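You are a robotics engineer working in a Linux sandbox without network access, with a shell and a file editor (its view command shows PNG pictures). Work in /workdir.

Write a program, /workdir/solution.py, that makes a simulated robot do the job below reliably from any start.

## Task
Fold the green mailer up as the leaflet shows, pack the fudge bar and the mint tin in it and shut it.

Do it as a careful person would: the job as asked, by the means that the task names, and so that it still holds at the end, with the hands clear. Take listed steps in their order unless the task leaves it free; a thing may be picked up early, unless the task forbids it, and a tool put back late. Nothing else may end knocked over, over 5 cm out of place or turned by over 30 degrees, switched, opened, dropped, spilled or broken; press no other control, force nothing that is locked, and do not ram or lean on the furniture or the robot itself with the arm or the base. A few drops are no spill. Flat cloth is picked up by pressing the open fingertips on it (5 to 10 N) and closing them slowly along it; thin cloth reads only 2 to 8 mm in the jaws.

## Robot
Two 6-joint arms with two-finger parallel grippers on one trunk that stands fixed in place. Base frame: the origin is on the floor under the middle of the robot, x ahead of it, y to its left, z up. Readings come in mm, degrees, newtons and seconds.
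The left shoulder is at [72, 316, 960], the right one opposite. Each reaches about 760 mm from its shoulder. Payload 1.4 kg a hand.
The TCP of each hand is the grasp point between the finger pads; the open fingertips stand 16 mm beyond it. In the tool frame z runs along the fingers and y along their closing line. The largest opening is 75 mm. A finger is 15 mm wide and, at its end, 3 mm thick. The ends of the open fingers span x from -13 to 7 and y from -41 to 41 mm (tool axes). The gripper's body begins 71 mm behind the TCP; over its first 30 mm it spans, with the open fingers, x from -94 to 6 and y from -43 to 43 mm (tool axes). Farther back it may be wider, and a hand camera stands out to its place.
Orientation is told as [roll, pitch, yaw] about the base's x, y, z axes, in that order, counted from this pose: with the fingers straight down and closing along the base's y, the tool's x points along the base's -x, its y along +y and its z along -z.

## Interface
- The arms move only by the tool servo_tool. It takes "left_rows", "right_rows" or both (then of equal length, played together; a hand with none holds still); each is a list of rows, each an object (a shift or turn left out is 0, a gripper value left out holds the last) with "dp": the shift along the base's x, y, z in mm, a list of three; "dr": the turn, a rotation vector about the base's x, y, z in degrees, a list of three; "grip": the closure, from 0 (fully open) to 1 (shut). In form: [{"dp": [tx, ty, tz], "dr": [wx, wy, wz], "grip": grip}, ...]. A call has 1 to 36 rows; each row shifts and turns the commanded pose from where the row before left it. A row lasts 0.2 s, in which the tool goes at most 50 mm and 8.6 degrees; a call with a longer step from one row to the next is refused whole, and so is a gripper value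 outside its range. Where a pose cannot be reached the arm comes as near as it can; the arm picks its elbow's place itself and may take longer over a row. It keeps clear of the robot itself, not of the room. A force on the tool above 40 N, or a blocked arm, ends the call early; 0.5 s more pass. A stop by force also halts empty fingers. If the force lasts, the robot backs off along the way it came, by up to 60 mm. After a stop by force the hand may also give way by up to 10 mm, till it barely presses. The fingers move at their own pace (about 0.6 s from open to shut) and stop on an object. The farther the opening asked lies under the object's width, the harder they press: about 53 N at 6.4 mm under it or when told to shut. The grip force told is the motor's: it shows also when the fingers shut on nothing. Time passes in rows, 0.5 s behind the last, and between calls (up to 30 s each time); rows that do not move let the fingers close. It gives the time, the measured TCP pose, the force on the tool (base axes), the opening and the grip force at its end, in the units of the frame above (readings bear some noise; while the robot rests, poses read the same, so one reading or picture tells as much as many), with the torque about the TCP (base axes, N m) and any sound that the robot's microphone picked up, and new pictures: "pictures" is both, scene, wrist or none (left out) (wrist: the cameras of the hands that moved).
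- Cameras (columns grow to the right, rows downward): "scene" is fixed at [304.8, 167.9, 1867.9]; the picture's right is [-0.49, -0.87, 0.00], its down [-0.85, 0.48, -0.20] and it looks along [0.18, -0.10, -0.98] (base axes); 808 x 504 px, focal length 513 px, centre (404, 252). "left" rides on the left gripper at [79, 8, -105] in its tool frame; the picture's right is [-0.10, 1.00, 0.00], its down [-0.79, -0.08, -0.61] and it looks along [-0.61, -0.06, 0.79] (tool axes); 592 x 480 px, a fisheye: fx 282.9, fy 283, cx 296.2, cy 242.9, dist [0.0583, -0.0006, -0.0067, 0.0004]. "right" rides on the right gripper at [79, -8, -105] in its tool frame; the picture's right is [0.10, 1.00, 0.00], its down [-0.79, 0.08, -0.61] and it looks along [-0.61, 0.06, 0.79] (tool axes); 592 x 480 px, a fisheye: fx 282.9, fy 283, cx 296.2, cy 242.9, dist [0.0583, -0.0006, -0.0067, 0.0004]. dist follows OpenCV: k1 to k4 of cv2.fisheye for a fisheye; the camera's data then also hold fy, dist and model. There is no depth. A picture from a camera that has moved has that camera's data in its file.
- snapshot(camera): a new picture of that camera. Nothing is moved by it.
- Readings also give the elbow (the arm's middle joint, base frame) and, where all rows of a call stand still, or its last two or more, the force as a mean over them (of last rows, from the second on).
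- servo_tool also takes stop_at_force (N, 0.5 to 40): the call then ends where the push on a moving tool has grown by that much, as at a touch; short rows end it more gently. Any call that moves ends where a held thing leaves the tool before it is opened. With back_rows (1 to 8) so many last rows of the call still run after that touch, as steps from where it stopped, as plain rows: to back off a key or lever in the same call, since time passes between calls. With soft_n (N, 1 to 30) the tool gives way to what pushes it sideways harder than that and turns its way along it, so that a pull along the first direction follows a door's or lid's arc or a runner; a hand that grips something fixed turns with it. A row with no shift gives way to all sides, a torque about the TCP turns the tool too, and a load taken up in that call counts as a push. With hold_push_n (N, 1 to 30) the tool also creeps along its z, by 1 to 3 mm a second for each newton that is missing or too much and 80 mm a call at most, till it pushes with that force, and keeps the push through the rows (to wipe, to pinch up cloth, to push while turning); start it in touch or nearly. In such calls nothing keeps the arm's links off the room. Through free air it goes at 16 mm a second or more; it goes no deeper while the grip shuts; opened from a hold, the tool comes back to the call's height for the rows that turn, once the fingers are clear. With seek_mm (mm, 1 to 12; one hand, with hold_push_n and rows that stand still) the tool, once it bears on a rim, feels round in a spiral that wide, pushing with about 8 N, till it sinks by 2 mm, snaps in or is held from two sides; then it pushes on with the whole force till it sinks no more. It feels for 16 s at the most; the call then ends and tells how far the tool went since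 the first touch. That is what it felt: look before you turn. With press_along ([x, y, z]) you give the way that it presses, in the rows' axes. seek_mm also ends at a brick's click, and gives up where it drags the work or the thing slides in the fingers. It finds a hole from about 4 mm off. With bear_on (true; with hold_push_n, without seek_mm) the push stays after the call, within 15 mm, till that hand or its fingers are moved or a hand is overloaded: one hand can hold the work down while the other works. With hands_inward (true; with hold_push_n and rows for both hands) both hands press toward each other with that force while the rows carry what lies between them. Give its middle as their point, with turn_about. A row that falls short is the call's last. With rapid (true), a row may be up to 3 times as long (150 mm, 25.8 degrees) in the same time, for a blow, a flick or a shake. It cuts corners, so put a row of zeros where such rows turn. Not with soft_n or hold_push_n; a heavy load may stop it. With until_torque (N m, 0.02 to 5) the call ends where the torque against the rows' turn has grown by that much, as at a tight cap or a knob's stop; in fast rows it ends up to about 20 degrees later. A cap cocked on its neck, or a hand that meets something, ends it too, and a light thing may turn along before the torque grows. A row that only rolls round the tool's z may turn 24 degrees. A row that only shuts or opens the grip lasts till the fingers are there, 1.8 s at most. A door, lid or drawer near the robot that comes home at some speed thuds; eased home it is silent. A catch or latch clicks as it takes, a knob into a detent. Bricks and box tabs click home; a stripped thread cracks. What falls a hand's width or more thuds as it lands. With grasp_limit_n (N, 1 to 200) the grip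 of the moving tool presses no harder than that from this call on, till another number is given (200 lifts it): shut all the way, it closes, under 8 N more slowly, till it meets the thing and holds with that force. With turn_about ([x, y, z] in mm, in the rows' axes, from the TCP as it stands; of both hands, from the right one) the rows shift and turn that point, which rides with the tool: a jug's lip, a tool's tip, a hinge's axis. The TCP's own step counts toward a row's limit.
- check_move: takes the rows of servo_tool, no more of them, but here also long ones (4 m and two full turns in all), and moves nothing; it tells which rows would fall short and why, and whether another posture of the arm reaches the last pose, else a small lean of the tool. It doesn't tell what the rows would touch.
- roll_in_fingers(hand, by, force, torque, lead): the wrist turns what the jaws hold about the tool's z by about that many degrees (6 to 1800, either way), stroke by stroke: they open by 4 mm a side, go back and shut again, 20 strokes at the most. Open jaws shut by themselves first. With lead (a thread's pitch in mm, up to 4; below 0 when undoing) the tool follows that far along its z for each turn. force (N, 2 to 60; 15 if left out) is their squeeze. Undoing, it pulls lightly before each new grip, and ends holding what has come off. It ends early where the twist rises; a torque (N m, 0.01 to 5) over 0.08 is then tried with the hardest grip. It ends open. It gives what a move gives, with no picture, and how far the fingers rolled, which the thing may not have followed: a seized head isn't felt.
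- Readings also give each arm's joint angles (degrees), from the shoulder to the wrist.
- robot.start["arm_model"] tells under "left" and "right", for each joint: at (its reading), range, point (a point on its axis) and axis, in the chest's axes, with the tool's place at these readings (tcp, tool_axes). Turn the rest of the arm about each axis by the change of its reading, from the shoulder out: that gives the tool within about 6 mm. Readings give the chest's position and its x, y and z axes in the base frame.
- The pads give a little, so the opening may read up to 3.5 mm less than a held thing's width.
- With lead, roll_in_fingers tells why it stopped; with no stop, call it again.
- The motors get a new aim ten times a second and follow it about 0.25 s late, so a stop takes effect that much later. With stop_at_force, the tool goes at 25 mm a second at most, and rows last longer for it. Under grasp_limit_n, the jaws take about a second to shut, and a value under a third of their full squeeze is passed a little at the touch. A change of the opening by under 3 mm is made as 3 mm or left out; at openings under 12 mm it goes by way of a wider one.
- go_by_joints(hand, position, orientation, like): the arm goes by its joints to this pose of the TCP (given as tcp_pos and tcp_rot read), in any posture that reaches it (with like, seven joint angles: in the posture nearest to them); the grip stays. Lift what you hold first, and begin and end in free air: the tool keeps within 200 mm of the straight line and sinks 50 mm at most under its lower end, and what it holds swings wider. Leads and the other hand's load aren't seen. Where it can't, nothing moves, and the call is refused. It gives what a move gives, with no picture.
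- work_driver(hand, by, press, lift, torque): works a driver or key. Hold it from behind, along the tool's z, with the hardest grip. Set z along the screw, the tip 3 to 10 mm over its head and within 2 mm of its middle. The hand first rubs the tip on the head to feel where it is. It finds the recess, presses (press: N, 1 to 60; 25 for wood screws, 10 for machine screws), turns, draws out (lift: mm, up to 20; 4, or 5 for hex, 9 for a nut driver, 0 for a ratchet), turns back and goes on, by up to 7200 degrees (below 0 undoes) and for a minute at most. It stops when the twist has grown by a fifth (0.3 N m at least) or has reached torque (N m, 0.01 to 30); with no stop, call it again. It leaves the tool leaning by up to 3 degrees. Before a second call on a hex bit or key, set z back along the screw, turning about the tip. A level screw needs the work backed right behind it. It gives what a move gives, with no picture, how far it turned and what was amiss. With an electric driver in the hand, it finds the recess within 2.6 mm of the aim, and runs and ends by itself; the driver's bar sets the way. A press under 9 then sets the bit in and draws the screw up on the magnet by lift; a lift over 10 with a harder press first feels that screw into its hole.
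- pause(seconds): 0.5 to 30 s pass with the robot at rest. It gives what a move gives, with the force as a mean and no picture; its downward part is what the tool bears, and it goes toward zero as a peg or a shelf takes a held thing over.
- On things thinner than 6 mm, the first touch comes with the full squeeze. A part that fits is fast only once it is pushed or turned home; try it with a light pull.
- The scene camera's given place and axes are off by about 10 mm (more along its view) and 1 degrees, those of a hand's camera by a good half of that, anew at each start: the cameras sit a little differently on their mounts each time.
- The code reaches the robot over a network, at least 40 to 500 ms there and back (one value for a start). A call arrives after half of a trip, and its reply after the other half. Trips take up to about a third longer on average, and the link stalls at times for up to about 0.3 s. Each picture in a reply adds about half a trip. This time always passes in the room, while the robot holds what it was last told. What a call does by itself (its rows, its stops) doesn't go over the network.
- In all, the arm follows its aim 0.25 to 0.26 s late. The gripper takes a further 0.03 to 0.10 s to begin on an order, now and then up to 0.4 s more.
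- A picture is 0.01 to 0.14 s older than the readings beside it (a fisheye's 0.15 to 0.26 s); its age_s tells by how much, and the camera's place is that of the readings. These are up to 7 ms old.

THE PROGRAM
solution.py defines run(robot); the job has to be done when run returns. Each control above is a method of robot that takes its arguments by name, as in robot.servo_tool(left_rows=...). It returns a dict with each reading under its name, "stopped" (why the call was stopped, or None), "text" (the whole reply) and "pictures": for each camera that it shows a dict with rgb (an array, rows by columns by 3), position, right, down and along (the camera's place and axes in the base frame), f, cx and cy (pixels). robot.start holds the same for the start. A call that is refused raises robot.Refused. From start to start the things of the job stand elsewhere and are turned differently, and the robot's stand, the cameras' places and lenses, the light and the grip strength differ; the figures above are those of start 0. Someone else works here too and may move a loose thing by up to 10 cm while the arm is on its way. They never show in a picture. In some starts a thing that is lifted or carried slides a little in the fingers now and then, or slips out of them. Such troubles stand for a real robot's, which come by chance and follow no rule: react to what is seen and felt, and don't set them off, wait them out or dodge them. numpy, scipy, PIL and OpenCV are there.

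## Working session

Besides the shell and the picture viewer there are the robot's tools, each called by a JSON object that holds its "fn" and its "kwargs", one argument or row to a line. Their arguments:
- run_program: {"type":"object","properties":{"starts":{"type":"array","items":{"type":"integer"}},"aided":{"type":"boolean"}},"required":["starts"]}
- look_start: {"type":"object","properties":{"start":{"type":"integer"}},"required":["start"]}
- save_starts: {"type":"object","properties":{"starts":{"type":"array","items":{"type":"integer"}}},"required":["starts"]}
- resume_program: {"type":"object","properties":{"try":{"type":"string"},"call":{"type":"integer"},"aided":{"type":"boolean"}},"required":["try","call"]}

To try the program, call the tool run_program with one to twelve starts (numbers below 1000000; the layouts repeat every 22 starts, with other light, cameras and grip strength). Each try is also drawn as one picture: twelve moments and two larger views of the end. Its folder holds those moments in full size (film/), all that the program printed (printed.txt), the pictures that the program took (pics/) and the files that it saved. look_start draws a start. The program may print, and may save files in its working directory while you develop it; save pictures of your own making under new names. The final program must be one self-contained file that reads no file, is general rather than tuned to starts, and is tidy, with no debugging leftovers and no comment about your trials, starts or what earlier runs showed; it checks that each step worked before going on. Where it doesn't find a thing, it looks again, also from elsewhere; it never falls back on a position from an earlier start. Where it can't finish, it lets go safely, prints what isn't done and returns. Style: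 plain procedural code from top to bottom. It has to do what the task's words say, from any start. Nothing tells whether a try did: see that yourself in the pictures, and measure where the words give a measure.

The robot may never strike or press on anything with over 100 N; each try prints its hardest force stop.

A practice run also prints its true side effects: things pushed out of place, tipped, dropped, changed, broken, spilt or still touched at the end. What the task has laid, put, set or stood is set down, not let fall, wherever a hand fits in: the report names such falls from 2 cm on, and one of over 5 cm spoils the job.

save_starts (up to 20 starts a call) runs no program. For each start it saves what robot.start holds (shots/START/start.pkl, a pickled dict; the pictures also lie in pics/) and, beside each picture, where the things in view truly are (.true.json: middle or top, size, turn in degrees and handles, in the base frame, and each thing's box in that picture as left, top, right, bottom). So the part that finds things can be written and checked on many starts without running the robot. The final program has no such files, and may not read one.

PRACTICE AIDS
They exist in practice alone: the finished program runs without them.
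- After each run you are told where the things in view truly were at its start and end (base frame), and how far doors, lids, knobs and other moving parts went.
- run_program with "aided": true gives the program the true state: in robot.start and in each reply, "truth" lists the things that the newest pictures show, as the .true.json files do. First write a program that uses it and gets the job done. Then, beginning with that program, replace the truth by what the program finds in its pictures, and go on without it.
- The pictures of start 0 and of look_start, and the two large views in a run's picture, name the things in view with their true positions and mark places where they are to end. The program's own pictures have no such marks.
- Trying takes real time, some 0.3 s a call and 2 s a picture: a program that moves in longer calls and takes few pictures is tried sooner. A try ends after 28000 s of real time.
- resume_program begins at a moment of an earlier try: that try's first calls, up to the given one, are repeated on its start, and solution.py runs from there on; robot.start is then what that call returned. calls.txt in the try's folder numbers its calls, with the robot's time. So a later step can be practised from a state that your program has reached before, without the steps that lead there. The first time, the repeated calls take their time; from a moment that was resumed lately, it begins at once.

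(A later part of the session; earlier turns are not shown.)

```bash
cd /workdir && cat dev/parts/20_mailer.py dev/parts/30_arms.py dev/parts/60_tools.py dev/parts/58_locate.py
```

```text
# ---------------------------------------------------------------- the mailer's pattern

CARD = 3.0
FLOOR_U, FLOOR_V = 93.2, 56.5
EAR_U, WING_U = 90.0, 81.5
LID_V, TUCK_V = 119.5, 229.4
FRONT_EDGE, TUCK_EDGE, SIDE_EDGE = 119.7, 287.3, 225.0
WALL = 63.0


def make_panels():
    """name: parent, a point of its crease, the crease's axis, and its outline in the flat blank."""
    def panel(parent, pivot, axis, outline):
        outline = np.c_[np.array(outline, float), np.full(len(outline), CARD / 2)]
        rim, direction = along_outline(outline, 7.0)
        grid = np.mgrid[-228:229:12, -114:290:12].reshape(2, -1).T.astype(float)
        flat = outline[:, :2].astype(np.float32)
        face = [(*p, CARD / 2) for p in grid if cv2.pointPolygonTest(flat, tuple(p), True) > 2]
        return SimpleNamespace(parent=parent, pivot=vec(*pivot, CARD / 2), axis=vec(*axis, 0), outline=outline,
                               rim=rim, direction=direction, face=np.array(face).reshape(-1, 3))

    def both_halves(half):
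        return half + [(-u, v) for u, v in reversed(half)]

    panels = {
        "floor": panel(None, (0, FLOOR_V), (-1, 0), both_halves([(94.5, -57.8), (94.5, 57.8)])),
        "front": panel("floor", (0, -FLOOR_V), (-1, 0), both_halves([(91.3, -FRONT_EDGE), (91.3, -FLOOR_V)])),
        "back": panel("floor", (0, FLOOR_V), (1, 0), both_halves([(91.3, FLOOR_V), (91.3, 120.7)])),
        "lid": panel("back", (0, LID_V), (1, 0), both_halves([(83.5, LID_V), (83.5, 230.8)])),
        "tuck": panel("lid", (0, TUCK_V), (1, 0), both_halves(
            [(78.5, TUCK_V), (78.5, 266), (76.9, 274), (72.3, 281), (65.5, 285.6), (57.5, TUCK_EDGE)])),
    }
    ear = [(EAR_U, 60.5), (139, 60.5), (143.6, 65), (143.6, 103.5), (120, 116.4), (EAR_U, 116.4)]
    wing = [(WING_U, 123), (93, 125), (100, 128.5), (108, 134.5), (117.5, 144.5), (137, 169.6), (137, 204.6),
            (WING_U, 222.4)]
    for side in HANDS:
        s = SIDE[side]
        for name, parent, crease, outline in (
                ("front ear", "front", EAR_U, [(u, -v) for u, v in ear]),
                ("back ear", "back", EAR_U, ear),
                ("wing", "lid", WING_U, wing),
                ("outer", "floor", FLOOR_U, [(FLOOR_U, -57.8), (157.8, -57.8), (157.8, 57.8), (FLOOR_U, 57.8)]),
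                ("top", side + " outer", 156.3, [(156.3, -55), (164.5, -55), (164.5, 55), (156.3, 55)]),
                ("inner", side + " top", 163.2, [(163.2, -52.6), (SIDE_EDGE, -52.6), (SIDE_EDGE, 52.6), (163.2, 52.6)])):
            panels[f"{side} {name}"] = panel(parent, (s * crease, 0), (0, -s), [(s * u, v) for u, v in outline])
    return panels


PANELS = make_panels()


def panel_frames(place, folds):
    """For each panel, the (R, t) that takes its points in the flat blank to the work frame."""
    frames = {}
    for name, panel in PANELS.items():
        axes, origin = frames[panel.parent] if panel.parent else (yawed(place[2]), vec(place[0], place[1], 0))
        turn = rotation(panel.axis * folds[name])
        frames[name] = axes @ turn, origin + axes @ (panel.pivot - turn @ panel.pivot)
    return frames


def mailer_points(place, folds, part="face"):
    frames = panel_frames(place, folds)
    return np.vstack([getattr(PANELS[name], part) @ axes.T + origin for name, (axes, origin) in frames.items()])


def on_box(u, v, z):
    return vec(box.place[0], box.place[1], 0) + yawed(box.place[2]) @ vec(u, v, z)


# ---------------------------------------------------------------- the arms

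def load_arm(hand):
    """The arm's model, with balls round its links (centre, link, radius, radius against the trunk, finger side)."""
    start = rig.robot.start
    model = start["arm_model"][hand]
    chest = vec(*start["chest position"]) - vec(0, 0, TABLE_HEIGHT)
    arm = SimpleNamespace(zero=np.array(model["at"])[JOINTS], limits=np.array(model["range"])[JOINTS],
                          points=np.array(model["point"])[JOINTS] + chest,
                          axes=np.array([unit(model["axis"][j]) for j in JOINTS]),
                          tool=squared_up(np.array(model["tool_axes"]).T),
                          offsets=np.zeros(6), shift=np.zeros(3), tip_shift=np.zeros(3))
    tcp = chest + model["tcp"]
    arm.tip = tcp + TIP * arm.tool[:, 2]
    arm.aim = arm.zero.copy()
    arm.opening = start[hand + "_width"]
    arm.force = np.zeros(3)
    arm.posture = arm.zero.copy()

    camera_y = -8 * SIDE[hand]
    in_tool = [((x, s * y, z), radius, radius + 6, s) for s in (-1, 1) for x, y, z, radius in (
        (0, 2, 8, 9), (-5, 3, -4, 11), (-3, 4, -16, 11), (-22, 4, -16, 11), (-2, 7, -32, 14), (-22, 7, -32, 14),
        (-42, 7, -32, 14), (-3, 10, -50, 16), (-25, 10, -50, 16), (-50, 10, -50, 16), (-85, 10, -50, 16))]
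    in_tool += [((x, y, -75), 18, 30, 0) for x in (-85, -58, -30, -3) for y in (-35, 0, 35)]
    in_tool += [((-44, 0, z), 32, 42, 0) for z in (-100, -120, -140)] + [((-44, 0, -167), 36, 45, 0)]
    in_tool += [((-88, y, -100), 16, 25, 0) for y in (-15, 15)] + [((87, camera_y, -116), 20, 28, 0)]
    in_tool += [((x, camera_y * (x + 10) / 80, -118), 13, 18, 0) for x in range(-10, 71, 16)]
    balls = [(tcp + arm.tool @ centre, 5, *rest) for centre, *rest in in_tool]
    wrist = tcp + arm.tool @ vec(-44, 0, -167)
    _, shoulder, elbow, joint4, joint5, _ = arm.points
    forearm = unit(joint4 - elbow)
    above = np.cross(arm.axes[3], forearm)
    balls += [(wrist + (joint5 - wrist) * s, 3, 42, 48, 0) for s in (0.9, 1.6)]
    balls += [(joint4 + arm.axes[3] * s, 2, 48, 56, 0) for s in (-10, 10)]
    balls += [(p, 2, 42, 45, 0) for p in np.linspace(elbow + 58 * above * np.sign(above[2]) + 45 * forearm, joint4, 8)]
    balls += [(p, 1, 42, 0, 0) for p in np.linspace(shoulder, elbow, 8)]
    arm.centres, arm.links, arm.radii, arm.trunk_radii, arm.fingers = (np.array(column) for column in zip(*balls))
    return arm


def link_frames(arm, joints):
    axes, origin, frames = np.eye(3), np.zeros(3), []
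    for axis, point, angle in zip(arm.axes, arm.points, joints - arm.zero):
        turn = rotation(axis * angle)
        axes, origin = axes @ turn, origin + axes @ (point - turn @ point)
        frames.append((axes, origin))
    return frames


def model_pose(arm, joints):
    """Where the robot believes its hand to be at these joint readings."""
    axes, origin = link_frames(arm, joints)[-1]
    return axes @ arm.tip + origin, axes @ arm.tool


def true_pose(arm, joints):
    position, axes = model_pose(arm, joints + arm.offsets)
    return position + arm.shift + axes @ arm.tip_shift, axes


def tip_jacobian(arm, joints):
    frames = link_frames(arm, joints)
    tip = frames[-1][0] @ arm.tip + frames[-1][1]
    axes = np.array([f[0] @ axis for f, axis in zip(frames, arm.axes)])
    points = np.array([f[0] @ point + f[1] for f, point in zip(frames, arm.points)])
    return tip, frames[-1][0] @ arm.tool, np.r_[np.cross(axes, tip - points).T, 150 * axes.T]


def solve_joints(arm, pose, seed):
    """The joint readings near `seed` at which the hand truly stands at `pose`, or None."""
    joints, target = seed + arm.offsets, pose[0] - arm.shift - pose[1] @ arm.tip_shift
    for _ in range(25):
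        tip, axes, jacobian = tip_jacobian(arm, joints)
        error = np.r_[target - tip, 150 * np.radians(rotvec(pose[1] @ axes.T))]
        if np.abs(error).max() < 0.05:
            joints = joints - arm.offsets
            return joints if joint_margin(arm, joints) > 1 else None
        step = np.degrees(np.linalg.solve(jacobian.T @ jacobian + 20 * np.eye(6), jacobian.T @ error))
        joints = joints + step * min(1, 20 / np.abs(step).max())
    return None


def leaning_in(arm, joints, force):
    """The command at which the soft joints push with `force` on something that stops them at `joints`."""
    return joints + np.degrees(tip_jacobian(arm, joints)[2][:3].T @ force / 1000 / STIFFNESS)


def joint_margin(arm, joints):
    return np.minimum(joints - arm.limits[:, 0], arm.limits[:, 1] - joints).min()


def posture(hand, pose):
    """The elbow-up joint readings for a pose, or None."""
    arm = rig.arms[hand]
    reach = pose[0] - arm.points[0]
    azimuth = np.degrees(np.arctan2(reach[1], reach[0]))
    roll = wrap(azimuth - np.degrees(np.arctan2(-pose[1][1, 0], -pose[1][0, 0])))
    return solve_joints(arm, pose, vec(SIDE[hand] * azimuth, 35, 90, 40, 80, SIDE[hand] * np.clip(roll, -100, 100)))


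def arm_balls(hand, joints, opening):
    arm = rig.arms[hand]
    frames = link_frames(arm, joints)
    centres = arm.centres + np.outer(arm.fingers * opening / 2, arm.tool[:, 1])
    axes, origins = np.array([f[0] for f in frames]), np.array([f[1] for f in frames])
    return np.einsum("nij,nj->ni", axes[arm.links], centres) + origins[arm.links]


def least_distance(a, radii_a, b, radii_b):
    squares = (a * a).sum(1)[:, None] + (b * b).sum(1) - 2 * a @ b.T
    return (np.sqrt(np.maximum(squares, 0)) - radii_a[:, None] - radii_b).min(initial=1000)


def self_clearance(hand, joints, opening, other_joints=None):
    """How far the arm keeps from the trunk's plate and from the other arm."""
    arm, other = rig.arms[hand], rig.arms[OTHER[hand]]
    balls = arm_balls(hand, joints, opening)
    outside = np.maximum(0, np.maximum(vec(-200, -500, 65) - balls, balls - vec(152, 500, 108)))
    others = arm_balls(OTHER[hand], other.aim if other_joints is None else other_joints, other.opening)
    return min((np.linalg.norm(outside, axis=1) - arm.trunk_radii).min(),
               least_distance(balls, arm.radii, others, other.radii))


def room_clearance(hand, joints, opening, obstacles):
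    """How far the arm keeps from the table and from the given points."""
    arm = rig.arms[hand]
    balls = arm_balls(hand, joints + arm.offsets, opening) + arm.shift
    return min((balls[:, 2] - arm.radii).min(), least_distance(balls, arm.radii, obstacles, 0))


# ---------------------------------------------------------------- holding the mailer down, and lifting a flap

def elbow_room(hand, stops):
    """How much room a way through the stops leaves to the joints' limits and to the robot itself."""
    arm, first = rig.arms[hand], posture(hand, stops[0])
    track = None if first is None else straight_track(hand, stops, 250, 100, (first, stops[0][2], stops[0][3]))
    if track is None:
        return -np.inf
    away = posture(OTHER[hand], rest_pose(OTHER[hand]))
    aims = [(leaning_in(arm, joints, force), opening) for joints, opening, force in track]
    return min(min(2 * joint_margin(arm, aim), self_clearance(hand, aim, opening, away)) for aim, opening in aims)


def roomy(hand, choices):
    """The first of these lists of stops that leaves enough room, or else the one that leaves the most."""
    return max(choices, key=lambda stops: min(elbow_room(hand, stops), 14))


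def hold_stops(point, axes, force):
    point = point - vec(0, 0, min(axes[2] @ (x, y, 0) for x in (-5, 6) for y in (-3, 3)))
    return [stop(point + vec(0, 0, 25), axes, 0), stop(point, axes, 0), stop(point, axes, 0, (0, 0, -force))]


def hold_down(hand, stops):
    travel(hand, stops[0])
    move(hand, stops[1:], 50)


def let_up(hand, height=30):
    position, axes = aimed_pose(hand)
    move(hand, [stop(position, axes), stop(position + vec(0, 0, height), axes)], 100)


def grip_card(hand, force):
    set_opening(hand, 0, 1.2, grasp_limit_n=force)
    if not 1.2 < width_now(hand) < 9:
        raise Failed(f"the {hand} hand hasn't got the card")


def flap_frame(crease, outward, flip, back=0.0):
    """Gives stops for the outer fingertip in the upright plane that runs from a point of a crease toward `outward`."""
    out = yawed(outward)[:, 0]

    def at(distance, height, tilt, opening, push=0.0, lift=0.0):
        axes = tool_axes(outward + 90 * flip, flip * tilt, back)
        point = vec(*crease[:2], height) + distance * out
        return stop(point + axes[:, 1] * flip * opening / 2, axes, opening, vec(0, 0, lift) - push * out)

    return at


def work(hand, stops, speed=80, turn=32, hold=0.0):
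    """Take a hand through the stops; the other one, if it holds the mailer down, leans against its push."""
    track, other = straight_track(hand, stops, speed, turn), rig.arms[OTHER[hand]]
    if track is None:
        raise Failed(f"the {hand} hand can't reach its path")
    track += track[-1:] * round(hold / 0.2)
    bracing = [(other.posture, other.opening, vec(*-0.5 * force[:2], other.force[2])) for _, _, force in track]
    play({hand: track, OTHER[hand]: bracing} if other.force[2] < 0 else {hand: track})


def swing(hand, stops, speed=80):
    """Push a flap round through the stops, each aimed farther by what the soft arm fell short at those before."""
    extra = np.zeros(3)
    for position, axes, opening, force in stops:
        work(hand, [stop(position + extra, axes, opening, force)], speed)
        extra = np.clip(extra + 0.6 * (position - pose_now(hand)[0]), -14, 14)


def bear_down(hand, force, hold=0.0):
    """Press with this force where the fingertips now stand."""
    move(hand, [stop(pose_now(hand)[0], aimed_pose(hand)[1], None, force)], 100, hold=hold)


def lift_stops(at, length, angle, push=10):
    """Set a fingertip against a flat flap's edge, carry the edge up by friction, and let it go."""
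    stops = [at(length + 12, 25, 6, 40), at(length + 12, 0, 6, 40, 0, -3), at(length, 0, 6, 40, 4, -4),
             at(length, 0, 6, 40, push, -4)]
    for a in np.linspace(0, angle, 7)[1:]:
        stops.append(at(length * cos(a), length * sin(a) + 0.5, 6 - 0.85 * a, 40, push * cos(a) + 2 * sin(a), 2 * cos(a) - push * sin(a)))
    return stops + [stop(*stops[-1][:3]), at(length + 15, length * sin(angle), 10, 40)]


def lift_edge(hand, stops):
    travel(hand, stops[0])
    move(hand, stops[1:2], 60, hold=0.2)
    work(hand, stops[2:4], 40, hold=0.2)
    work(hand, stops[4:-2], 90, hold=1)
    work(hand, stops[-2:], 120)


def pushing(at, angle, radius, force=0.0, tilt=50, down=0.0):
    """The stop at which shut fingers bear on the back of a flap that stands at `angle`."""
    return at(radius * cos(angle) + 4 * sin(angle), radius * sin(angle) - 3 * cos(angle) + 1.5, tilt, 0,
              force * sin(angle), force * cos(angle) - down)


# ---------------------------------------------------------------- finding the mailer and the items again

def overlap(views, maps, faces):
    return sum((silhouette(view, faces, 2) * image).sum() for view, image in zip(views, maps))


def fit_mailer(views, names, span):
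    """The mailer's place, its folds with the named ones measured, and the share of its outline that fits.
    The hands' views are lined up with the mailer on the way."""
    folds, maps = dict(box.folds), [greenness(view)[::2, ::2] for view in views]
    swaying = [view for view in views if view.name in HANDS]
    place = search_place(views, folds, box.place, span, span[0] // 6)
    place = fit_outline(views, lambda values: mailer_faces(values, folds), place, vec(10, 10, 4), "mailer", (15, 9, 6), swaying)[0]
    for name in names + names[:-1][::-1]:
        angles = box.folds[name] + np.arange(-144, 110, 6)
        angles = angles[(angles > (-50 if "ear" in name else -6)) & (angles < (12 if name == "floor" else 125))]
        folds[name] = max(angles, key=lambda angle: overlap(views, maps, mailer_faces(place, {**folds, name: angle}))
                          - len(PANELS[name].face) / 30 * abs(angle - box.folds[name]))
    values, share = fit_outline(views, lambda values: mailer_faces(values[:3], {**folds, **dict(zip(names, values[3:]))}),
                                np.r_[place, [folds[name] for name in names]], np.r_[10, 10, 4, [3] * len(names)],
                                "mailer", (7, 4, 3), swaying)
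    folds.update({name: np.clip(angle, folds[name] - 5, folds[name] + 5) for name, angle in zip(names, values[3:])})
    return values[:3], folds, share


def looks():
    """Ever more views of the table: first with the hands at rest, then from other places."""
    for hand in HANDS:
        rest(hand)
    views = take_views("scene", *HANDS)
    yield views
    for x, y, heading in ((330, 440, 25), (340, 170, -20)):
        for hand in HANDS:
            travel(hand, stop(vec(x, -y * SIDE[hand], 215), tool_axes(-heading * SIDE[hand], 0, 12), 0), hold=0.4)
            views = views + take_views(hand)
            rest(hand)
        yield views


def in_mailer(place):
    return box.folds["left outer"] > 60 and (np.abs((place - box.place) @ yawed(box.place[2]))[:2] < (85, 55)).all()


def past_walls(view):
    """The view without what the mailer's raised panels hide."""
    raised = [(np.maximum(rim, (-np.inf, -np.inf, 20)),) for rim, _, _ in mailer_faces(box.place, box.folds) if rim[:, 2].max() > 30]
    hidden = cv2.dilate(silhouette(view, raised), np.ones((3, 3))) if raised else 0
    return SimpleNamespace(**{**vars(view), "clear": view.clear * (1 - hidden)})


def fit_item(name, views):
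    """An item's place on the table or in the mailer, or None if the views don't show it."""
    table, (length, width, height) = rig.table, ITEMS[name]
    views = [past_walls(view) for view in views]
    xs, ys = np.arange(table.near + 4, table.far, 4), np.arange(table.right + 8, table.left - 7, 4)
    grid = np.stack([*np.meshgrid(xs, ys, indexing="ij"), np.full((len(xs), len(ys)), height)], axis=-1)
    shown, seen = np.zeros((2, len(xs), len(ys)), np.float32)
    for view in views:
        pixels, sight = project(view, grid), grid - view.camera[0]
        weight = sample(view.clear, pixels) * (sight[..., 2] / np.linalg.norm(sight, axis=-1)) ** 2
        shown += weight * sample(closed(view.colour[name] > 1, 5), pixels)
        seen += weight
    best = (0.5, None)
    for turn in range(-90, 90, 10):
        local = np.abs(np.mgrid[-68:69:4, -68:69:4].transpose(1, 2, 0) @ yawed(turn)[:2, :2])
        beyond = (local - vec(length, width) / 2).max(axis=2)
        inside, around = ([cv2.filter2D(image, -1, part / part.sum(), borderType=cv2.BORDER_CONSTANT) for image in (shown, seen)]
                          for part in (beyond < 0, (beyond > 6) & (beyond < 18)))
        scores = (inside[0] / (inside[1] + 0.05) - 2 * around[0] / (around[1] + 0.01))[3:-3, 3:-3]
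        if scores.max() > best[0]:
            best = scores.max(), vec(*grid[3:-3, 3:-3].reshape(-1, 3)[scores.argmax(), :2], turn)
    if best[1] is None:
        return None
    floor = CARD if in_mailer(best[1]) else 0
    return fit_outline(views, lambda values: item_faces(name, values, floor), best[1], vec(4, 4, 4), name, (8, 5, 3))[0]


def locate(names=(), items=()):
    """Bring the mailer's place, the named folds and the named items up to date."""
    names = [name for name in names if not (box.latched and name in ("front", "back"))]
    for views in looks():
        missing = ["mailer"]
        for span in ((30, 30, 10), (132, 132, 44)):
            lined_up = [SimpleNamespace(**vars(view)) for view in views]
            place, folds, share = fit_mailer(lined_up, names, span)
            if share > 0.6:
                box.place, box.folds = place, folds
                places = {name: fit_item(name, lined_up) for name in items}
                rig.items.update({name: place for name, place in places.items() if place is not None})
                missing = [name for name, place in places.items() if place is None]
                break
        if not missing:
            return
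    raise Failed(f"the {missing[0]} doesn't show as it should")
```

```bash
cd /workdir && cat dev/parts/65_slide.py dev/parts/70_walls.py dev/parts/75_items.py dev/parts/78_lid.py; cat dev/stub.py; cat dev/driver.py
```

```text
# ---------------------------------------------------------------- laying the blank out

MIDDLE = vec(0, 55, 0)
PRESS_POINTS = [(s * u, v) for s in (-1, 1) for u, v in
                ((190, 0), (125, 0), (110, -88), (110, 88), (55, -88), (45, 250), (95, 185), (40, 175), (0, 0))]


def placed(place, points):
    return points @ yawed(place[2]).T + vec(place[0], place[1], 0)


def way_between(start, goal, steps):
    """Places on the way from start to goal at which the mailer keeps off the leaflet."""
    rim = mailer_points((0, 0, 0), box.folds, "rim")
    places = []
    for share in np.linspace(0, 1, steps + 1):
        yaw = start[2] + share * wrap(goal[2] - start[2])
        middle = (1 - share) * placed(start, MIDDLE) + share * placed(goal, MIDDLE)
        place = vec(*(middle - yawed(yaw) @ MIDDLE)[:2], yaw)
        place[0] -= max(0, placed(place, rim)[:, 0].max() - rig.table.far + 20) * min(1, 5 * share)
        places.append(place)
    return places


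def plan_stroke(way, force):
    """Two fingertips' stops that press on the flat blank, as far apart as can be, and take it along the way."""
    options, obstacles = {hand: [] for hand in HANDS}, obstacle_points()
    for u, v in PRESS_POINTS:
        path = np.array([placed(place, vec(u, v, CARD)) for place in way])
        for hand in HANDS if path[:, 0].min() > rig.table.near + 15 else ():
            arm, axes = rig.arms[hand], tool_axes(0, SIDE[hand] * 20)
            stops = hold_stops(path[0], axes, force)
            stops += [stop(stops[1][0] + b - path[0], axes, 0, 0.6 * force * unit(b - a + 1e-6) - vec(0, 0, force))
                      for a, b in zip(path, path[1:])]
            stops.append(stop(stops[-1][0] + vec(0, 0, 25), axes, 0))
            postures = [posture(hand, place) for place in stops]
            if all(joints is not None for joints in postures):
                aims = [leaning_in(arm, joints, place[3]) for joints, place in zip(postures, stops)]
                if min(min(2 * joint_margin(arm, aim), self_clearance(hand, aim, 0),
                           least_distance(arm_balls(hand, aim, 0), arm.radii + 12, obstacles, 0)) for aim in aims) > 8:
                    options[hand].append((path[0], stops, aims))
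    pairs = [(left, right) for left in options["left"] for right in options["right"] if left[0][1] > right[0][1] + 60]
    for left, right in sorted(pairs, key=lambda pair: -np.linalg.norm(pair[0][0] - pair[1][0])):
        if all(self_clearance("left", a, 0, b) > 14 for a, b in zip(left[2], right[2])):
            return {"left": left[1], "right": right[1]}
    return None


def move_both(stops, speed=80, turn=32, hold=0.0):
    tracks = {hand: straight_track(hand, stops[hand], speed, turn) for hand in stops}
    if None in tracks.values():
        raise Failed("a hand can't reach its path")
    count = max(len(track) for track in tracks.values())
    play({hand: [track[max(0, (i + 1) * len(track) // count - 1)] for i in range(count)]
          + track[-1:] * round(hold / 0.2) for hand, track in tracks.items()})


def is_at(goal, distance, turn):
    return (abs(wrap(goal[2] - box.place[2])) < turn
            and np.linalg.norm(placed(goal, MIDDLE) - placed(box.place, MIDDLE)) < distance)


def sideways_place():
    """Where the blank lies with its lid toward one hand and its front wall toward the other."""
    x = max(min(400, rig.table.far - SIDE_EDGE - 25), rig.table.near + 95)
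    return vec(x, 35, 180) if cos(box.place[2]) < -0.5 else vec(x, -35, 0)


def slide_blank():
    """Slide and turn the flat blank by one stroke toward its sideways place, under two fingertips."""
    goal = sideways_place()
    turn, distance = abs(wrap(goal[2] - box.place[2])), np.linalg.norm(placed(goal, MIDDLE) - placed(box.place, MIDDLE))
    beyond = box.place + 1.2 * vec(*(goal - box.place)[:2], wrap(goal[2] - box.place[2]))
    way = way_between(box.place, beyond, int(turn / 3.5 + distance / 12) + 2)
    for count in (14, 10, 7, 4):
        stops = plan_stroke(way[:count + 1], 6)
        if stops:
            break
    else:
        raise Failed("the hands can't reach the blank")
    for hand in sorted(HANDS, key=lambda hand: -self_clearance(hand, posture(hand, stops[hand][0]), 0)):
        travel(hand, stops[hand][0], hold=0)
    move_both({hand: stops[hand][1:3] for hand in HANDS}, 60)
    move_both({hand: stops[hand][3:-1] for hand in HANDS}, 90)
    move_both({hand: [stop(*pose_now(hand)), stops[hand][-1]] for hand in HANDS}, 150)
    box.place = way[:count + 1][-2]


# ---------------------------------------------------------------- the front and back walls

def hands_by_side():
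    """The hands on the front's side and on the lid's side."""
    return ("right", "left") if cos(box.place[2]) > 0 else ("left", "right")


def working_line(farther=0.0):
    """The u of the line across the sideways mailer along which the hands work, or of one so much farther from the robot."""
    return np.sign(cos(box.place[2])) * (np.clip(375 - box.place[0], -25, 12) + farther)


def across(hand, u, v, toward, back=0.0):
    """Stops in the plane across the crease at v; `toward` is 1 for the lid's side and -1 for the front's."""
    return flap_frame(on_box(u, v, 0), box.place[2] + 90 * toward, SIDE[hand], back)


def holding(hand, u, v, lean, back=0.0, force=18):
    """Stops that press on the flat card with the wrist leaning to the hand's own side."""
    return hold_stops(on_box(u, v, CARD), tool_axes(wrap(4 * box.place[2]) / 4, SIDE[hand] * lean, back), force)


def rock_floor_up():
    """Hold the back wall down and lift the front edge, so that the back crease keeps the blank off the table."""
    (front, back), u = hands_by_side(), working_line()
    hold_down(back, holding(back, u, 105, 25, force=20))
    lift_edge(front, lift_stops(across(front, u, FLOOR_V, -1), FRONT_EDGE + FLOOR_V, 30))


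def start_front_wall():
    rock_floor_up()
    (front, back), u = hands_by_side(), working_line()
    at = across(front, u, -FLOOR_V, -1)
    move(front, [at(WALL + 20, 30, 50, 0), at(WALL + 14, 5, 50, 0), at(WALL - 15, 4, 50, 0)], 100)
    let_up(back)
    stops = holding(back, u, 12, 20)
    move(back, stops[:1])
    move(back, stops[1:], 50)
    work(front, [pushing(at, a, 47, 6) for a in (25, 50)], 100, hold=0.6)
    work(front, [at(80, 25, 50, 0), at(80, 70, 50, 0)], 100)
    let_up(back, 50)
    box.folds.update(floor=3, front=24, back=6)


def fold_back_wall():
    (front, back), u = hands_by_side(), working_line()
    at, length = across(back, u, FLOOR_V, 1), TUCK_EDGE - FLOOR_V
    travel(back, at(length + 20, 40, 50, 0))
    hold = holding(front, u, -35, 51, force=22)
    hold_down(front, hold)
    box.folds["floor"] = 0
    move(back, [at(length + 14, 5, 50, 0), at(length - 16, 5, 50, 0)])
    work(back, [pushing(at, a, 212, 1.5) for a in (15, 30, 45, 60, 75, 90)], 180, hold=1.2)
    work(back, [pushing(at, a, 212, 0, tilt) for a, tilt in ((70, 50), (50, 52), (32, 60))] + [at(150, 45, 68, 0)], 200)
    work(back, [pushing(at, 45, 52, 0, 68)], 120)
    swing(back, [pushing(at, a, 53, 7, 78 - a / 5) for a in (60, 78, 96, 112, 126, 139)])
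    forward = on_box(0, -1, 0) - on_box(0, 0, 0)
    bear_down(back, 4 * forward - vec(0, 0, 13))
    aside = stop(hold[1][0] + vec(0, 0, 8) - 175 * hold[1][1][:, 2], hold[1][1])
    move(front, [hold[1], aside], 150)
    for wait in (0.4, 0.4, 7):
        bear_down(back, 5 * forward - vec(0, 0, 21), wait)
    move(back, [pushing(at, 140, 48, 0, 48, 6), pushing(at, 130, 48, 0, 50, 2)], 60)
    move(front, [stop(hold[1][0] + vec(0, 0, 10), hold[1][1]), hold[2]], 120)
    work(back, [pushing(at, a, 48, 0, 60) for a in (115, 98, 80)] + [at(70, 60, 50, 0)], 100)
    at = across(back, u, FLOOR_V, 1, 45)
    work(back, [at(70, 255, 10, 0), at(-65, 255, 5, 0), at(-65, 208, 5, 0)], 200, 40)
    work(back, [at(30, 208, 5, 0)], 100, hold=0.4)
    work(back, [at(-55, 190, 5, 0)], 100)
    let_up(front, 50)
    box.folds["back"] = 80


def fold_front_wall():
    front, back = hands_by_side()
    at = across(front, working_line(45), -FLOOR_V, -1)
    travel(front, at(WALL + 25, 55, 58, 0))
    hold_down(back, roomy(back, [holding(back, working_line(-2), 12, 3, tilt) for tilt in (26, 22, 18)]))
    move(front, [at(WALL + 14, 4, 58, 0), at(WALL - 15, 4, 58, 0)], 100)
    swing(front, [pushing(at, a, 49, 7, 56 + a / 16) for a in (25, 45, 63, 81, 98, 113, 127)])
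    work(front, [pushing(at, 141, 49, 10, 64, 2)], 60, hold=5)
    work(front, [pushing(at, a, 47, 0, 58) for a in (120, 95, 70)] + [at(75, 60, 50, 0)], 100)
    let_up(back, 80)
    box.folds["front"] = 80


def turn_box():
    """Take the mailer by its front wall and turn that toward the robot."""
    hand, u = hands_by_side()[1], working_line(-15)
    angle, goal = box.folds["front"] + 6, facing_place()

    def grasp(place, height, above=0.0):
        axes = tool_axes(place[2] + 90 + 90 * SIDE[hand], SIDE[hand] * (angle - 90), 24)
        return stop(placed(place, vec(u, -FLOOR_V - 38 * cos(angle), 38 * sin(angle) + height)) - above * axes[:, 2], axes)

    travel(hand, stop(*grasp(box.place, 0, 42)[:2], 50))
    move(hand, [grasp(box.place, 0)], 100)
    grip_card(hand, 15)
    way = [box.place + share * vec(*(goal - box.place)[:2], wrap(goal[2] - box.place[2])) for share in np.linspace(0, 1, 9)]
    move(hand, [grasp(place, 3) for place in way] + [grasp(goal, 0)], 100, 40)
    set_opening(hand, 50)
    move(hand, [grasp(goal, 0, 45)], 100)
    box.place = goal


# ---------------------------------------------------------------- the fudge bar and the mint tin

SQUEEZE = {"fudge bar": 5, "mint tin": 10}
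PACKING_TILT = 35
PARKING_TILTS = (-15, 0, 18, 35, 48)


def on_item(place, back, height=0.0, opening=None):
    """The stop at which a hand has an item between its fingers, with the hand's bulge along the item."""
    return stop(placed(place, vec(back / 12, 0, 4 + abs(back) / 12 + height)), tool_axes(place[2], 0, back), opening)


def plan_carry(place, way, backs):
    """The hand, the turn and the tilt with which an item at `place` can be carried along the way, or None."""
    options = []
    for hand in HANDS:
        for back in backs:
            for turn in (0, 180):
                start = place + vec(0, 0, turn)
                stops = [on_item(start, back, 50, 70), on_item(start, back)]
                stops += [on_item(point, back, height) for point, height in [(start, 16)] + way]
                options.append((min(elbow_room(hand, stops), 50) - abs(back - 25) / 10, hand, turn, back))
    room, *choice = max(options)
    return choice if room > 8 else None


def carry(name, way, backs):
    """Pick an item up, and set it down at the end of the way, a list of (place, height)."""
    choice = plan_carry(rig.items[name], way, backs)
    if choice is None:
        raise Failed(f"no hand can take the {name}")
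    hand, turn, back = choice
    start = rig.items[name] + vec(0, 0, turn)
    travel(hand, on_item(start, back, 50, 70), hold=0.4)
    seen = fit_item(name, take_views(hand))
    change = None if seen is None else vec(*(seen - start)[:2], wrap(2 * (seen[2] - start[2])) / 2)
    if change is None or np.linalg.norm(change) > 16:
        raise Failed(f"the {name} is no longer where it was")
    start = start + change
    move(hand, [on_item(start, back, 30), on_item(start, back)], 60, hold=0.2)
    set_opening(hand, 0, 2, grasp_limit_n=SQUEEZE[name])
    if not 42 < width_now(hand) < 54:
        raise Failed(f"the {hand} hand hasn't got the {name}")
    goal, floor = way[-1]
    move(hand, [on_item(place, back, height) for place, height in [(start, 16)] + way[:-1]], 130, 40)
    move(hand, [on_item(goal, back, floor + 14)], 70, hold=0.2)
    move(hand, [stop(*on_item(goal, back, floor)[:3], (0, 0, -2))], 30, hold=0.2)
    set_opening(hand, 55)
    move(hand, [on_item(goal, back, way[-2][1] + 20)], 80)
    rig.items[name] = goal


def room_beside_work(name, place):
    """How far an item at this place keeps from where the blank and the low parts of the hands will move."""
    points, xs = item_points(name, place)[:, :2], sorted([sideways_place()[0], facing_place()[0]])
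    way = np.vstack([mailer_points(step, box.folds)[::3, :2] for step in way_between(box.place, sideways_place(), 8)])
    from_hands = np.maximum(np.abs(points[:, 1]) - 362, np.maximum(xs[0] - 60 - points[:, 0], points[:, 0] - xs[1] - 130))
    return min(least_distance(points, np.full(len(points), 15), way, 0), from_hands.min())


def parking_place(name):
    """The place toward the end of the table, on the item's side, that is most out of the way."""
    table, place = rig.table, rig.items[name]
    side, end = (1, table.left) if place[1] > 0 else (-1, -table.right)
    spots = [vec(x + max(350, table.near + 62), side * min(y, end - 32), 0) for y in (440, 500) for x in (0, 60, 120)]
    spots.sort(key=lambda spot: -(min(room_beside_work(name, spot), 25) // 5))
    return next((spot for spot in spots if plan_carry(place, [(spot, 0)], PARKING_TILTS)), spots[0])


def is_aside(name):
    place = rig.items[name]
    if room_beside_work(name, place) > 0 and plan_carry(place, [(vec(400, np.sign(place[1]) * 170, 0), 16)], [PACKING_TILT]):
        return True
    return np.linalg.norm((parking_place(name) - place)[:2]) < 18 and abs(sin(place[2])) < 0.2


def put_aside(name):
    spot = parking_place(name)
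    carry(name, [(spot, 16), (spot, 0)], PARKING_TILTS)


def pack(name):
    """Lay an item on the mailer's floor, beside the other one if that is in already.  An item that no hand can take
    in the grip needed for that is laid within easy reach instead."""
    def across_box(place):
        return ((place - box.place) @ yawed(box.place[2]))[0]

    side, floor = np.sign(across_box(rig.items[name])), CARD
    beside = vec(*on_box(side * 165, 4, 0)[:2], box.place[2] + 90)
    for other, place in rig.items.items():
        if other != name and in_mailer(place):
            side = -np.sign(across_box(place))
            if min(-side * across_box(point) for point in item_points(other, place)) < -4:
                floor += ITEMS[other][2]
    goal = vec(*on_box(side * 31.5, 4, 0)[:2], beside[2])
    way = [(beside, 16), (beside, 82), (goal, 82), (goal, floor)]
    if plan_carry(rig.items[name], way, [PACKING_TILT]):
        carry(name, way, [PACKING_TILT])
    else:
        handy = vec(*on_box(side * 260, 4, 0)[:2], beside[2])
        carry(name, [(handy, 16), (handy, 0)], PARKING_TILTS)


# ---------------------------------------------------------------- the wings, the tuck and the lid

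CREASE_MOMENT = 290.0


def from_side(hand, tilt, turn=0.0):
    """Tool axes with the jaws closing along v, the wrist tilted to the hand's own side and turned toward the front."""
    return rotation(yawed(box.place[2])[:, 0] * turn) @ box_axes(hand, 0, tilt, -90)


def front_finger(hand, point, axes, opening, force=(0, 0, 0)):
    """The stop at which the fingertip on the front's side is at the point."""
    return stop(point - SIDE[hand] * axes[:, 1] * opening / 2, axes, opening, force)


def on_panel(name, point, folds):
    """Where a point of the flat blank is with these folds, and the way that its panel's inside faces."""
    turn, origin = panel_frames(box.place, {**box.folds, **folds})[name]
    return turn @ vec(*point) + origin, turn[:, 2]


def lid_lean():
    return box.folds["back"] + box.folds["lid"] - 90


def on_tuck(hand, angle, opening=None, down=0.0, away=0.0, rock=0.0):
    """The stop at which a hand has the tuck, bent by `angle`, between its fingers, with the mailer rocked back by `rock`."""
    axes, edge = from_side(hand, 46, lid_lean() + angle - rock), on_box(0, FLOOR_V + 1.5, 0)
    rocked = rotation(-rock * yawed(box.place[2])[:, 0])
    point = edge + rocked @ (on_panel("tuck", (SIDE[hand] * 18, TUCK_V + 22, 1.5), {"tuck": angle})[0] - edge)
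    return stop(point - away * axes[:, 2], axes, opening, -down * rocked[:, 2])


def grip_tuck(hand):
    """Take the tuck, and hold the lid and the mailer under it down by it."""
    travel(hand, *roomy(hand, [[on_tuck(hand, box.folds["tuck"], 50, away=away)] for away in (80, 68, 56)]))
    move(hand, [on_tuck(hand, box.folds["tuck"])], hold=0.2)
    grip_card(hand, 25)
    move(hand, [on_tuck(hand, box.folds["tuck"], down=7)], 60)


def release_tuck(hand):
    move(hand, [on_tuck(hand, box.folds["tuck"])])
    set_opening(hand, 40)
    move(hand, roomy(hand, [[on_tuck(hand, box.folds["tuck"], 40, away=away)] for away in (80, 68, 56)]), 100)


def fold_wing(hand):
    """Sweep a wing round with one finger and pinch it flat to the lid, so that it stays at over a right angle."""
    name, s = hand + " wing", SIDE[hand]

    def sweeping(angle, force, radius=44, gap=3):
        point, inward = on_panel(name, (s * (WING_U + radius), LID_V + 60, -gap), {name: angle})
        return front_finger(hand, point, from_side(hand, 62, lid_lean() + max(0, 8 - angle / 5)), 62, force * inward)

    def astride_lid(u, opening):
        return stop(on_panel("lid", (s * u, LID_V + 60, 3), {})[0], from_side(hand, 62, lid_lean()), opening)

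    grip_tuck(OTHER[hand])
    travel(hand, sweeping(0, 0, 85, 25))
    move(hand, [sweeping(0, 0, 44, 22)], 100)
    swing(hand, [sweeping(a, 4, gap=6 - a / 30) for a in (15, 38, 60, 82, 104, 124, 142)])
    work(hand, [astride_lid(44, 30)], 50)
    set_opening(hand, 0, 4, grasp_limit_n=14)
    move(hand, [astride_lid(48, 44)], 40, hold=0.4)
    move(hand, [sweeping(a, 0, 35) for a in (130, 110, 90, 60)] + [sweeping(40, 0, 85)], 80)
    box.folds[name] = 100
    rest(hand)
    release_tuck(OTHER[hand])


def clawing(hand, lid, tuck, opening, lid_moment=0.0, tuck_moment=0.0, gap=2):
    """The stop at which the front fingertip bears on the tuck, with the other one behind the lid."""
    folds, crease_axis = {"lid": lid, "tuck": tuck}, yawed(box.place[2])[:, 0]
    point = on_panel("tuck", (SIDE[hand] * 5, TUCK_V + 40, -gap), folds)[0]
    levers = [np.cross(crease_axis, point - on_panel("lid", (0, v, 1.5), folds)[0]) for v in (LID_V, TUCK_V)]
    force = np.linalg.solve(levers + [crease_axis], vec(lid_moment, tuck_moment, 0))
    return front_finger(hand, point, from_side(hand, 66, max(-15, lid - 35)), opening, force)


def crease_tuck(hand):
    """Bend the held tuck forward; where the wrist goes no farther, rock the mailer back on its edge."""
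    grip_tuck(hand)
    move(hand, [on_tuck(hand, angle - lid_lean(), down=7, rock=rock) for angle, rock in (
        (25, 0), (50, 0), (72, 0), (85, 9), (97, 18), (108, 27)) if angle > box.folds["tuck"]], 60, hold=4)
    move(hand, [on_tuck(hand, angle - lid_lean(), down=6, rock=rock) for angle, rock in ((92, 17), (78, 8), (64, 0))], 50)
    box.folds["tuck"] = 62
    release_tuck(hand)


def shut_lid(hand):
    """Lead the pinched tuck in behind the front wall, and press the lid home."""
    def leading(lid, opening=None):
        position, axes, _, _ = clawing(hand, lid, 110, 43)
        return stop(position, axes, opening, (0, 0, -CREASE_MOMENT / (88 * sin(max(lid, 20) + 11))))

    def pressing(lid, turn, down):
        axes = from_side(hand, 60, turn)
        return stop(on_panel("lid", (0, TUCK_V - 34, -2), {"lid": lid})[0] + SIDE[hand] * 31 * axes[:, 1], axes, 62, (0, 0, -down))

    start = box.folds["tuck"]
    travel(hand, clawing(hand, 0, start, 62, gap=35))
    move(hand, [clawing(hand, 0, start, 62, gap=7)], 50)
    swing(hand, [clawing(hand, lid, tuck, 62, lid_moment, moment, 7) for lid, tuck, lid_moment, moment in (
        (4, start + 3, 90, 90), (6, 78, 130, 130), (8, 93, 130, 180), (10, 108, 160, 230))], 60)
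    move(hand, [leading(12, 46)], 50)
    set_opening(hand, 0, 1.2, grasp_limit_n=13)
    for lid in (30, 45, 56, 65):
        move(hand, [leading(lid)], 50)
    set_opening(hand, 62, 0.4)
    move(hand, [pressing(73, 15, 4)], 60)
    move(hand, [pressing(80, 0, 5), pressing(90, 0, 12)], 30, hold=1)
    move(hand, [pressing(90, 0, 0)])
    let_up(hand, 80)
    box.folds.update(lid=90, tuck=90)


import sys; sys.path.insert(0,'/workdir/dev')
import driver
def run(robot): driver.main(robot)
"""dev harness: builds the program from parts, logs every call with the truth, saves state for resume"""
import sys,os,glob,types,pickle,time,traceback; import numpy as np, cv2
np.set_printoptions(precision=1,suppress=True,linewidth=200)
def source(): return ''.join(open(f).read() for f in sorted(glob.glob('/workdir/dev/parts/*.py')))
def build():
    M=types.ModuleType('main'); src=source(); exec(compile(src,'main','exec'),M.__dict__); M._src=src; return M
def short(n): return {'floor':'floor','front':'F','back':'B','lid':'L','tuck':'T'}.get(n) or ''.join(w[0] for w in n.split())
NAME={'front wall':'front','back wall':'back','lid':'lid','tuck':'tuck','tuck flap':'tuck','lid tuck':'tuck'}
for h in('left','right'): NAME.update({f'{h} front ear':f'{h} front ear',f'{h} back ear':f'{h} back ear',f'{h} lid wing':f'{h} wing',f'{h} outer wall':f'{h} outer',f'{h} wall top':f'{h} top',f'{h} inner wall':f'{h} inner'})
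fm=lambda v,f='%.0f':','.join(f%x for x in v)
D=types.SimpleNamespace(n=0,folds={},place=None,gauge=None,items={},fresh=set(),tilt=0,z=0,shown={})
def P(*a): print(*a,file=open('log.txt','a'))
def note(r):
    D.fresh=set()
    for t in r.get('truth') or []:
        n=t['name']
        if n=='green mailer': D.place=np.array([*t['centre'][:2],t['yaw']],float); D.tilt=t['tilt']; D.z=t['centre'][2]-741; D.fresh.add('floor')
        elif 'now' in t and n.startswith('green mailer'):
            k=NAME.get(n[13:],n[13:]); D.folds[k]=t['now']; D.fresh.add(k)
        elif n in('fudge bar','mint tin'): D.items[n]=np.array([*t['centre'][:2],t['yaw'],t['centre'][2]-749,t['tilt']],float)
class Wrap:
    def __init__(s,robot): s.r=robot; s.start=robot.start; s.Refused=robot.Refused
    def __getattr__(s,k):
        f=getattr(s.r,k)
        def call(**kw):
            r=f(**kw); D.n+=1; note(r); D.last=r; return r
        return call
def to_cal(p):
    a,b=D.gauge; d=b[2]-a[2]; c,s=np.cos(np.radians(d)),np.sin(np.radians(d)); return np.r_[b[:2]+np.array([[c,-s],[s,c]])@(p[:2]-a[:2]),p[2]+d]
def attach(M,robot,resume=None):
    note(robot.start); W=Wrap(robot); open('program.py','w').write(M._src)
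    if resume:
        rig,box,d=pickle.load(open(resume,'rb')); M.rig.__dict__.update(rig); M.box.__dict__.update(box); D.__dict__.update(d); note(robot.start); M.rig.robot=W; M.rig.reply=robot.start
    play=M.play
    def logged(tracks,**k):
        fr=sys._getframe(1)
        while fr.f_code.co_name in('move','travel','set_opening','rest','work','hold_down','let_up','move_both','swing','bear_down'): fr=fr.f_back
        try: r=play(tracks,**k)
        finally:
            Y=M.yawed(M.box.place[2]); R=M.rig.reply
            ch=[f'{short(n)}={a:.0f}' for n,a in D.folds.items() if abs(a-D.shown.get(n,0))>1.5]; D.shown.update({n:a for n,a in D.folds.items() if abs(a-D.shown.get(n,0))>1.5})
            pl=fm(D.place)+('/z%.0f,t%.0f'%(D.z,D.tilt) if D.tilt or D.z else '') if D.place is not None else ''
            if pl!=D.shown.get('pl'): ch.insert(0,'box'+pl); D.shown['pl']=pl
            for n,p in D.items.items():
                if fm(p)!=D.shown.get(n): ch.append(n[:4]+fm(p)); D.shown[n]=fm(p)
            P('%d %s:%d'%(D.n,fr.f_code.co_name,fr.f_lineno),*['%s @%s e%s F%s w%.1f/%.0f'%(h[0],fm((M.pose_now(h)[0]-M.on_box(0,0,0))@Y),fm((M.pose_now(h)[0]-M.aimed_pose(h)[0])@Y),fm(np.array(R[h+'_wrist_force'])@Y),M.width_now(h),R[h+'_finger_force']) for h in tracks],*ch,(R['stopped'] or '')[:80],*[l[:110] for l in R['text'].split('\n') if l.strip() and not l.startswith(('t:','left_','right_','chest','left joints','right joints','truth','stopped'))][:3])
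        return r
    M.play=logged; return W
def save(M,tag):
    rig={k:v for k,v in M.rig.__dict__.items() if k not in('robot','reply')}; d={k:v for k,v in D.__dict__.items() if k!='last'}
    pickle.dump((rig,dict(M.box.__dict__),d),open(f'{tag}.pkl','wb')); P(f'== {tag} call {D.n} t={M.rig.reply["t"]:.0f}')
def use_truth(M):
    def locate(*a,**k):
        M.box.place=to_cal(D.place); M.box.folds.update({n:a for n,a in D.folds.items() if n in M.PANELS})
        M.rig.items={n:to_cal(p) for n,p in D.items.items()}
    M.locate=locate; locate()
def snap(M,tag,*cams):
    for c in cams:
        r=M.rig.robot.snapshot(camera=c); cv2.imwrite(f'{tag}_{c}.png',r['pictures'][c]['rgb'][...,::-1])
def begin(robot,G,resume=None,truth=True):
    M=build(); W=attach(M,robot,resume and f'/workdir/runs/{resume}.pkl')
    if not resume:
        M.get_ready(W); views=M.calibrate(8); M.map_table(views); pickle.dump(views,open('views.pkl','wb'))
        if D.place is not None: D.gauge=(D.place.copy(),M.box.place.copy())
        P('gauge',D.gauge,len(views),M.rig.table)
        for h,a in M.rig.arms.items(): P(h,a.offsets,a.shift,a.tip_shift,a.camera[0]-a.mount[0])
    if truth: use_truth(M)
    if not resume: save(M,'cal')
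    G.update({k:v for k,v in M.__dict__.items() if k[0]!='_' and k!='run'}); return M
def offline(state,G):
    M=build(); rig,box,d=pickle.load(open(f'/workdir/runs/{state}.pkl','rb')); M.rig.__dict__.update(rig); M.box.__dict__.update(box); D.__dict__.update(d)
    G.update({k:v for k,v in M.__dict__.items() if k[0]!='_' and k!='run'}); return M

# ---- full-flow harness
def truth_now(M):
    if D.gauge is None or D.place is None: return None
    return dict(place=to_cal(D.place),folds=dict(D.folds),items={n:to_cal(p) for n,p in D.items.items()},raw={n:p.copy() for n,p in D.items.items()})
def main(robot,resume=None,first=None,last=None,cheat=False,hook=None):
    M=build(); W=attach(M,robot,resume and f'/workdir/runs/{resume}.pkl'); os.makedirs('looks',exist_ok=True)
    def say(*a,**k): P('PRINT',*a); print(*a,**k)
    M.print=say
    take,shots,shares=M.take_views,[],[]
    def take_views(*names):
        out=[]
        for name in names:
            pic=M.rig.robot.snapshot(camera=name)['pictures'][name]; v=M.make_view(name,pic); out.append(v)
            shots.append(dict(name=name,pic={k:x for k,x in pic.items() if k!='rgb'},png=cv2.imencode('.png',pic['rgb'])[1],reply={k:x for k,x in M.rig.reply.items() if k not in('pictures','text','truth')}))
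        return out
    M.take_views=take_views
    def state(): return pickle.dumps(({k:v for k,v in M.rig.__dict__.items() if k not in('robot','reply')},dict(M.box.__dict__)))
    def watched(fname,report):
        f=getattr(M,fname)
        def g(*a,**k):
            shots.clear(); shares.clear(); before=state(); t=time.process_time(); err=None
            try: return f(*a,**k)
            except M.Failed as e: err=e; raise
            finally:
                if shots:
                    T=truth_now(M); pickle.dump(dict(fn=fname,args=a,kw=k,before=before,shots=list(shots),truth=T),open('looks/%04d.pkl'%D.n,'wb'))
                    P('%d %s n=%d cpu%.0f'%(D.n,fname.upper(),len(shots),time.process_time()-t),report(T,*a,**k),err or '')
                    if cheat and T and fname!='calibrate':
                        M.box.place=T['place']; M.box.folds.update({n:x for n,x in T['folds'].items() if n in M.PANELS}); M.rig.items.update(T['items'])
        setattr(M,fname,g)
    def rep_box(T,a=(),items=()):
        s=fm(M.box.place)+(' err '+fm(np.r_[(M.box.place-T['place'])[:2],M.wrap(M.box.place[2]-T['place'][2])],'%.1f') if T else '')
        return s+' '+' '.join('%s=%.0f'%(short(n),M.box.folds[n])+('/%.0f'%T['folds'].get(n,-99) if T else '') for n in a)+' '+rep_items(T,items)+' share '+fm(shares,'%.2f')
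    def rep_items(T,a):
        return ' '.join(n[:4]+' '+fm(p)+(' err '+fm(np.r_[(p-T['items'][n])[:2],M.wrap(2*(p[2]-T['items'][n][2]))/2],'%.1f') if T and n in T['items'] else '') for n,p in M.rig.items.items() if n in a)
    watched('locate',rep_box)
    cal=M.calibrate
    def calibrate(n):
        views=cal(n)
        if D.place is not None: D.gauge=(D.place.copy(),M.box.place.copy())
        P('gauge',D.gauge,len(views))
        for h,a in M.rig.arms.items(): P(h,a.offsets,a.shift,a.tip_shift,a.camera[0]-a.mount[0])
        return views
    M.calibrate=calibrate; watched('calibrate',lambda T,n:'')
    item=M.fit_item
    def fit_item(name,views):
        r=item(name,views)
        if len(views)==1:
            T=truth_now(M); pickle.dump(dict(fn='fit_item',args=(name,),before=state(),shots=shots[-1:],truth=T),open('looks/%04d.pkl'%D.n,'wb'))
            P(D.n,'PREGRASP',name,None if r is None else fm(r),'was',fm(M.rig.items[name]),'true',T and name in T['items'] and fm(T['items'][name]))
        return r
    M.fit_item=fit_item
    fit=M.fit_mailer
    def fit_mailer(*a):
        r=fit(*a); shares.append(r[2]); return r
    M.fit_mailer=fit_mailer
    job,carry=M.job,M.carry_out; count=[first or 0]
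    M.job=lambda:job()[first or 0:last]
    def carry_out(step):
        if count[0]==0 and not resume: P(M.rig.table); save(M,'s00')
        P('--',count[0],step.what); n=D.n; carry(step); count[0]+=1
        if D.n!=n: save(M,'s%02d'%count[0])
    M.carry_out=carry_out
    if resume:
        M.get_ready=lambda r:None; M.survey=lambda:None
        M.box.__dict__.setdefault('latched',set())
        M.rig.__dict__.setdefault('clicks',0)
    if hook: hook(M)
    try: M.run(W)
    except Exception: P(traceback.format_exc()); raise
    finally: P('END call %d t=%.0f'%(D.n,M.rig.reply['t']),' '.join('%s=%.0f'%(short(n),a) for n,a in D.folds.items()))
    return M
```

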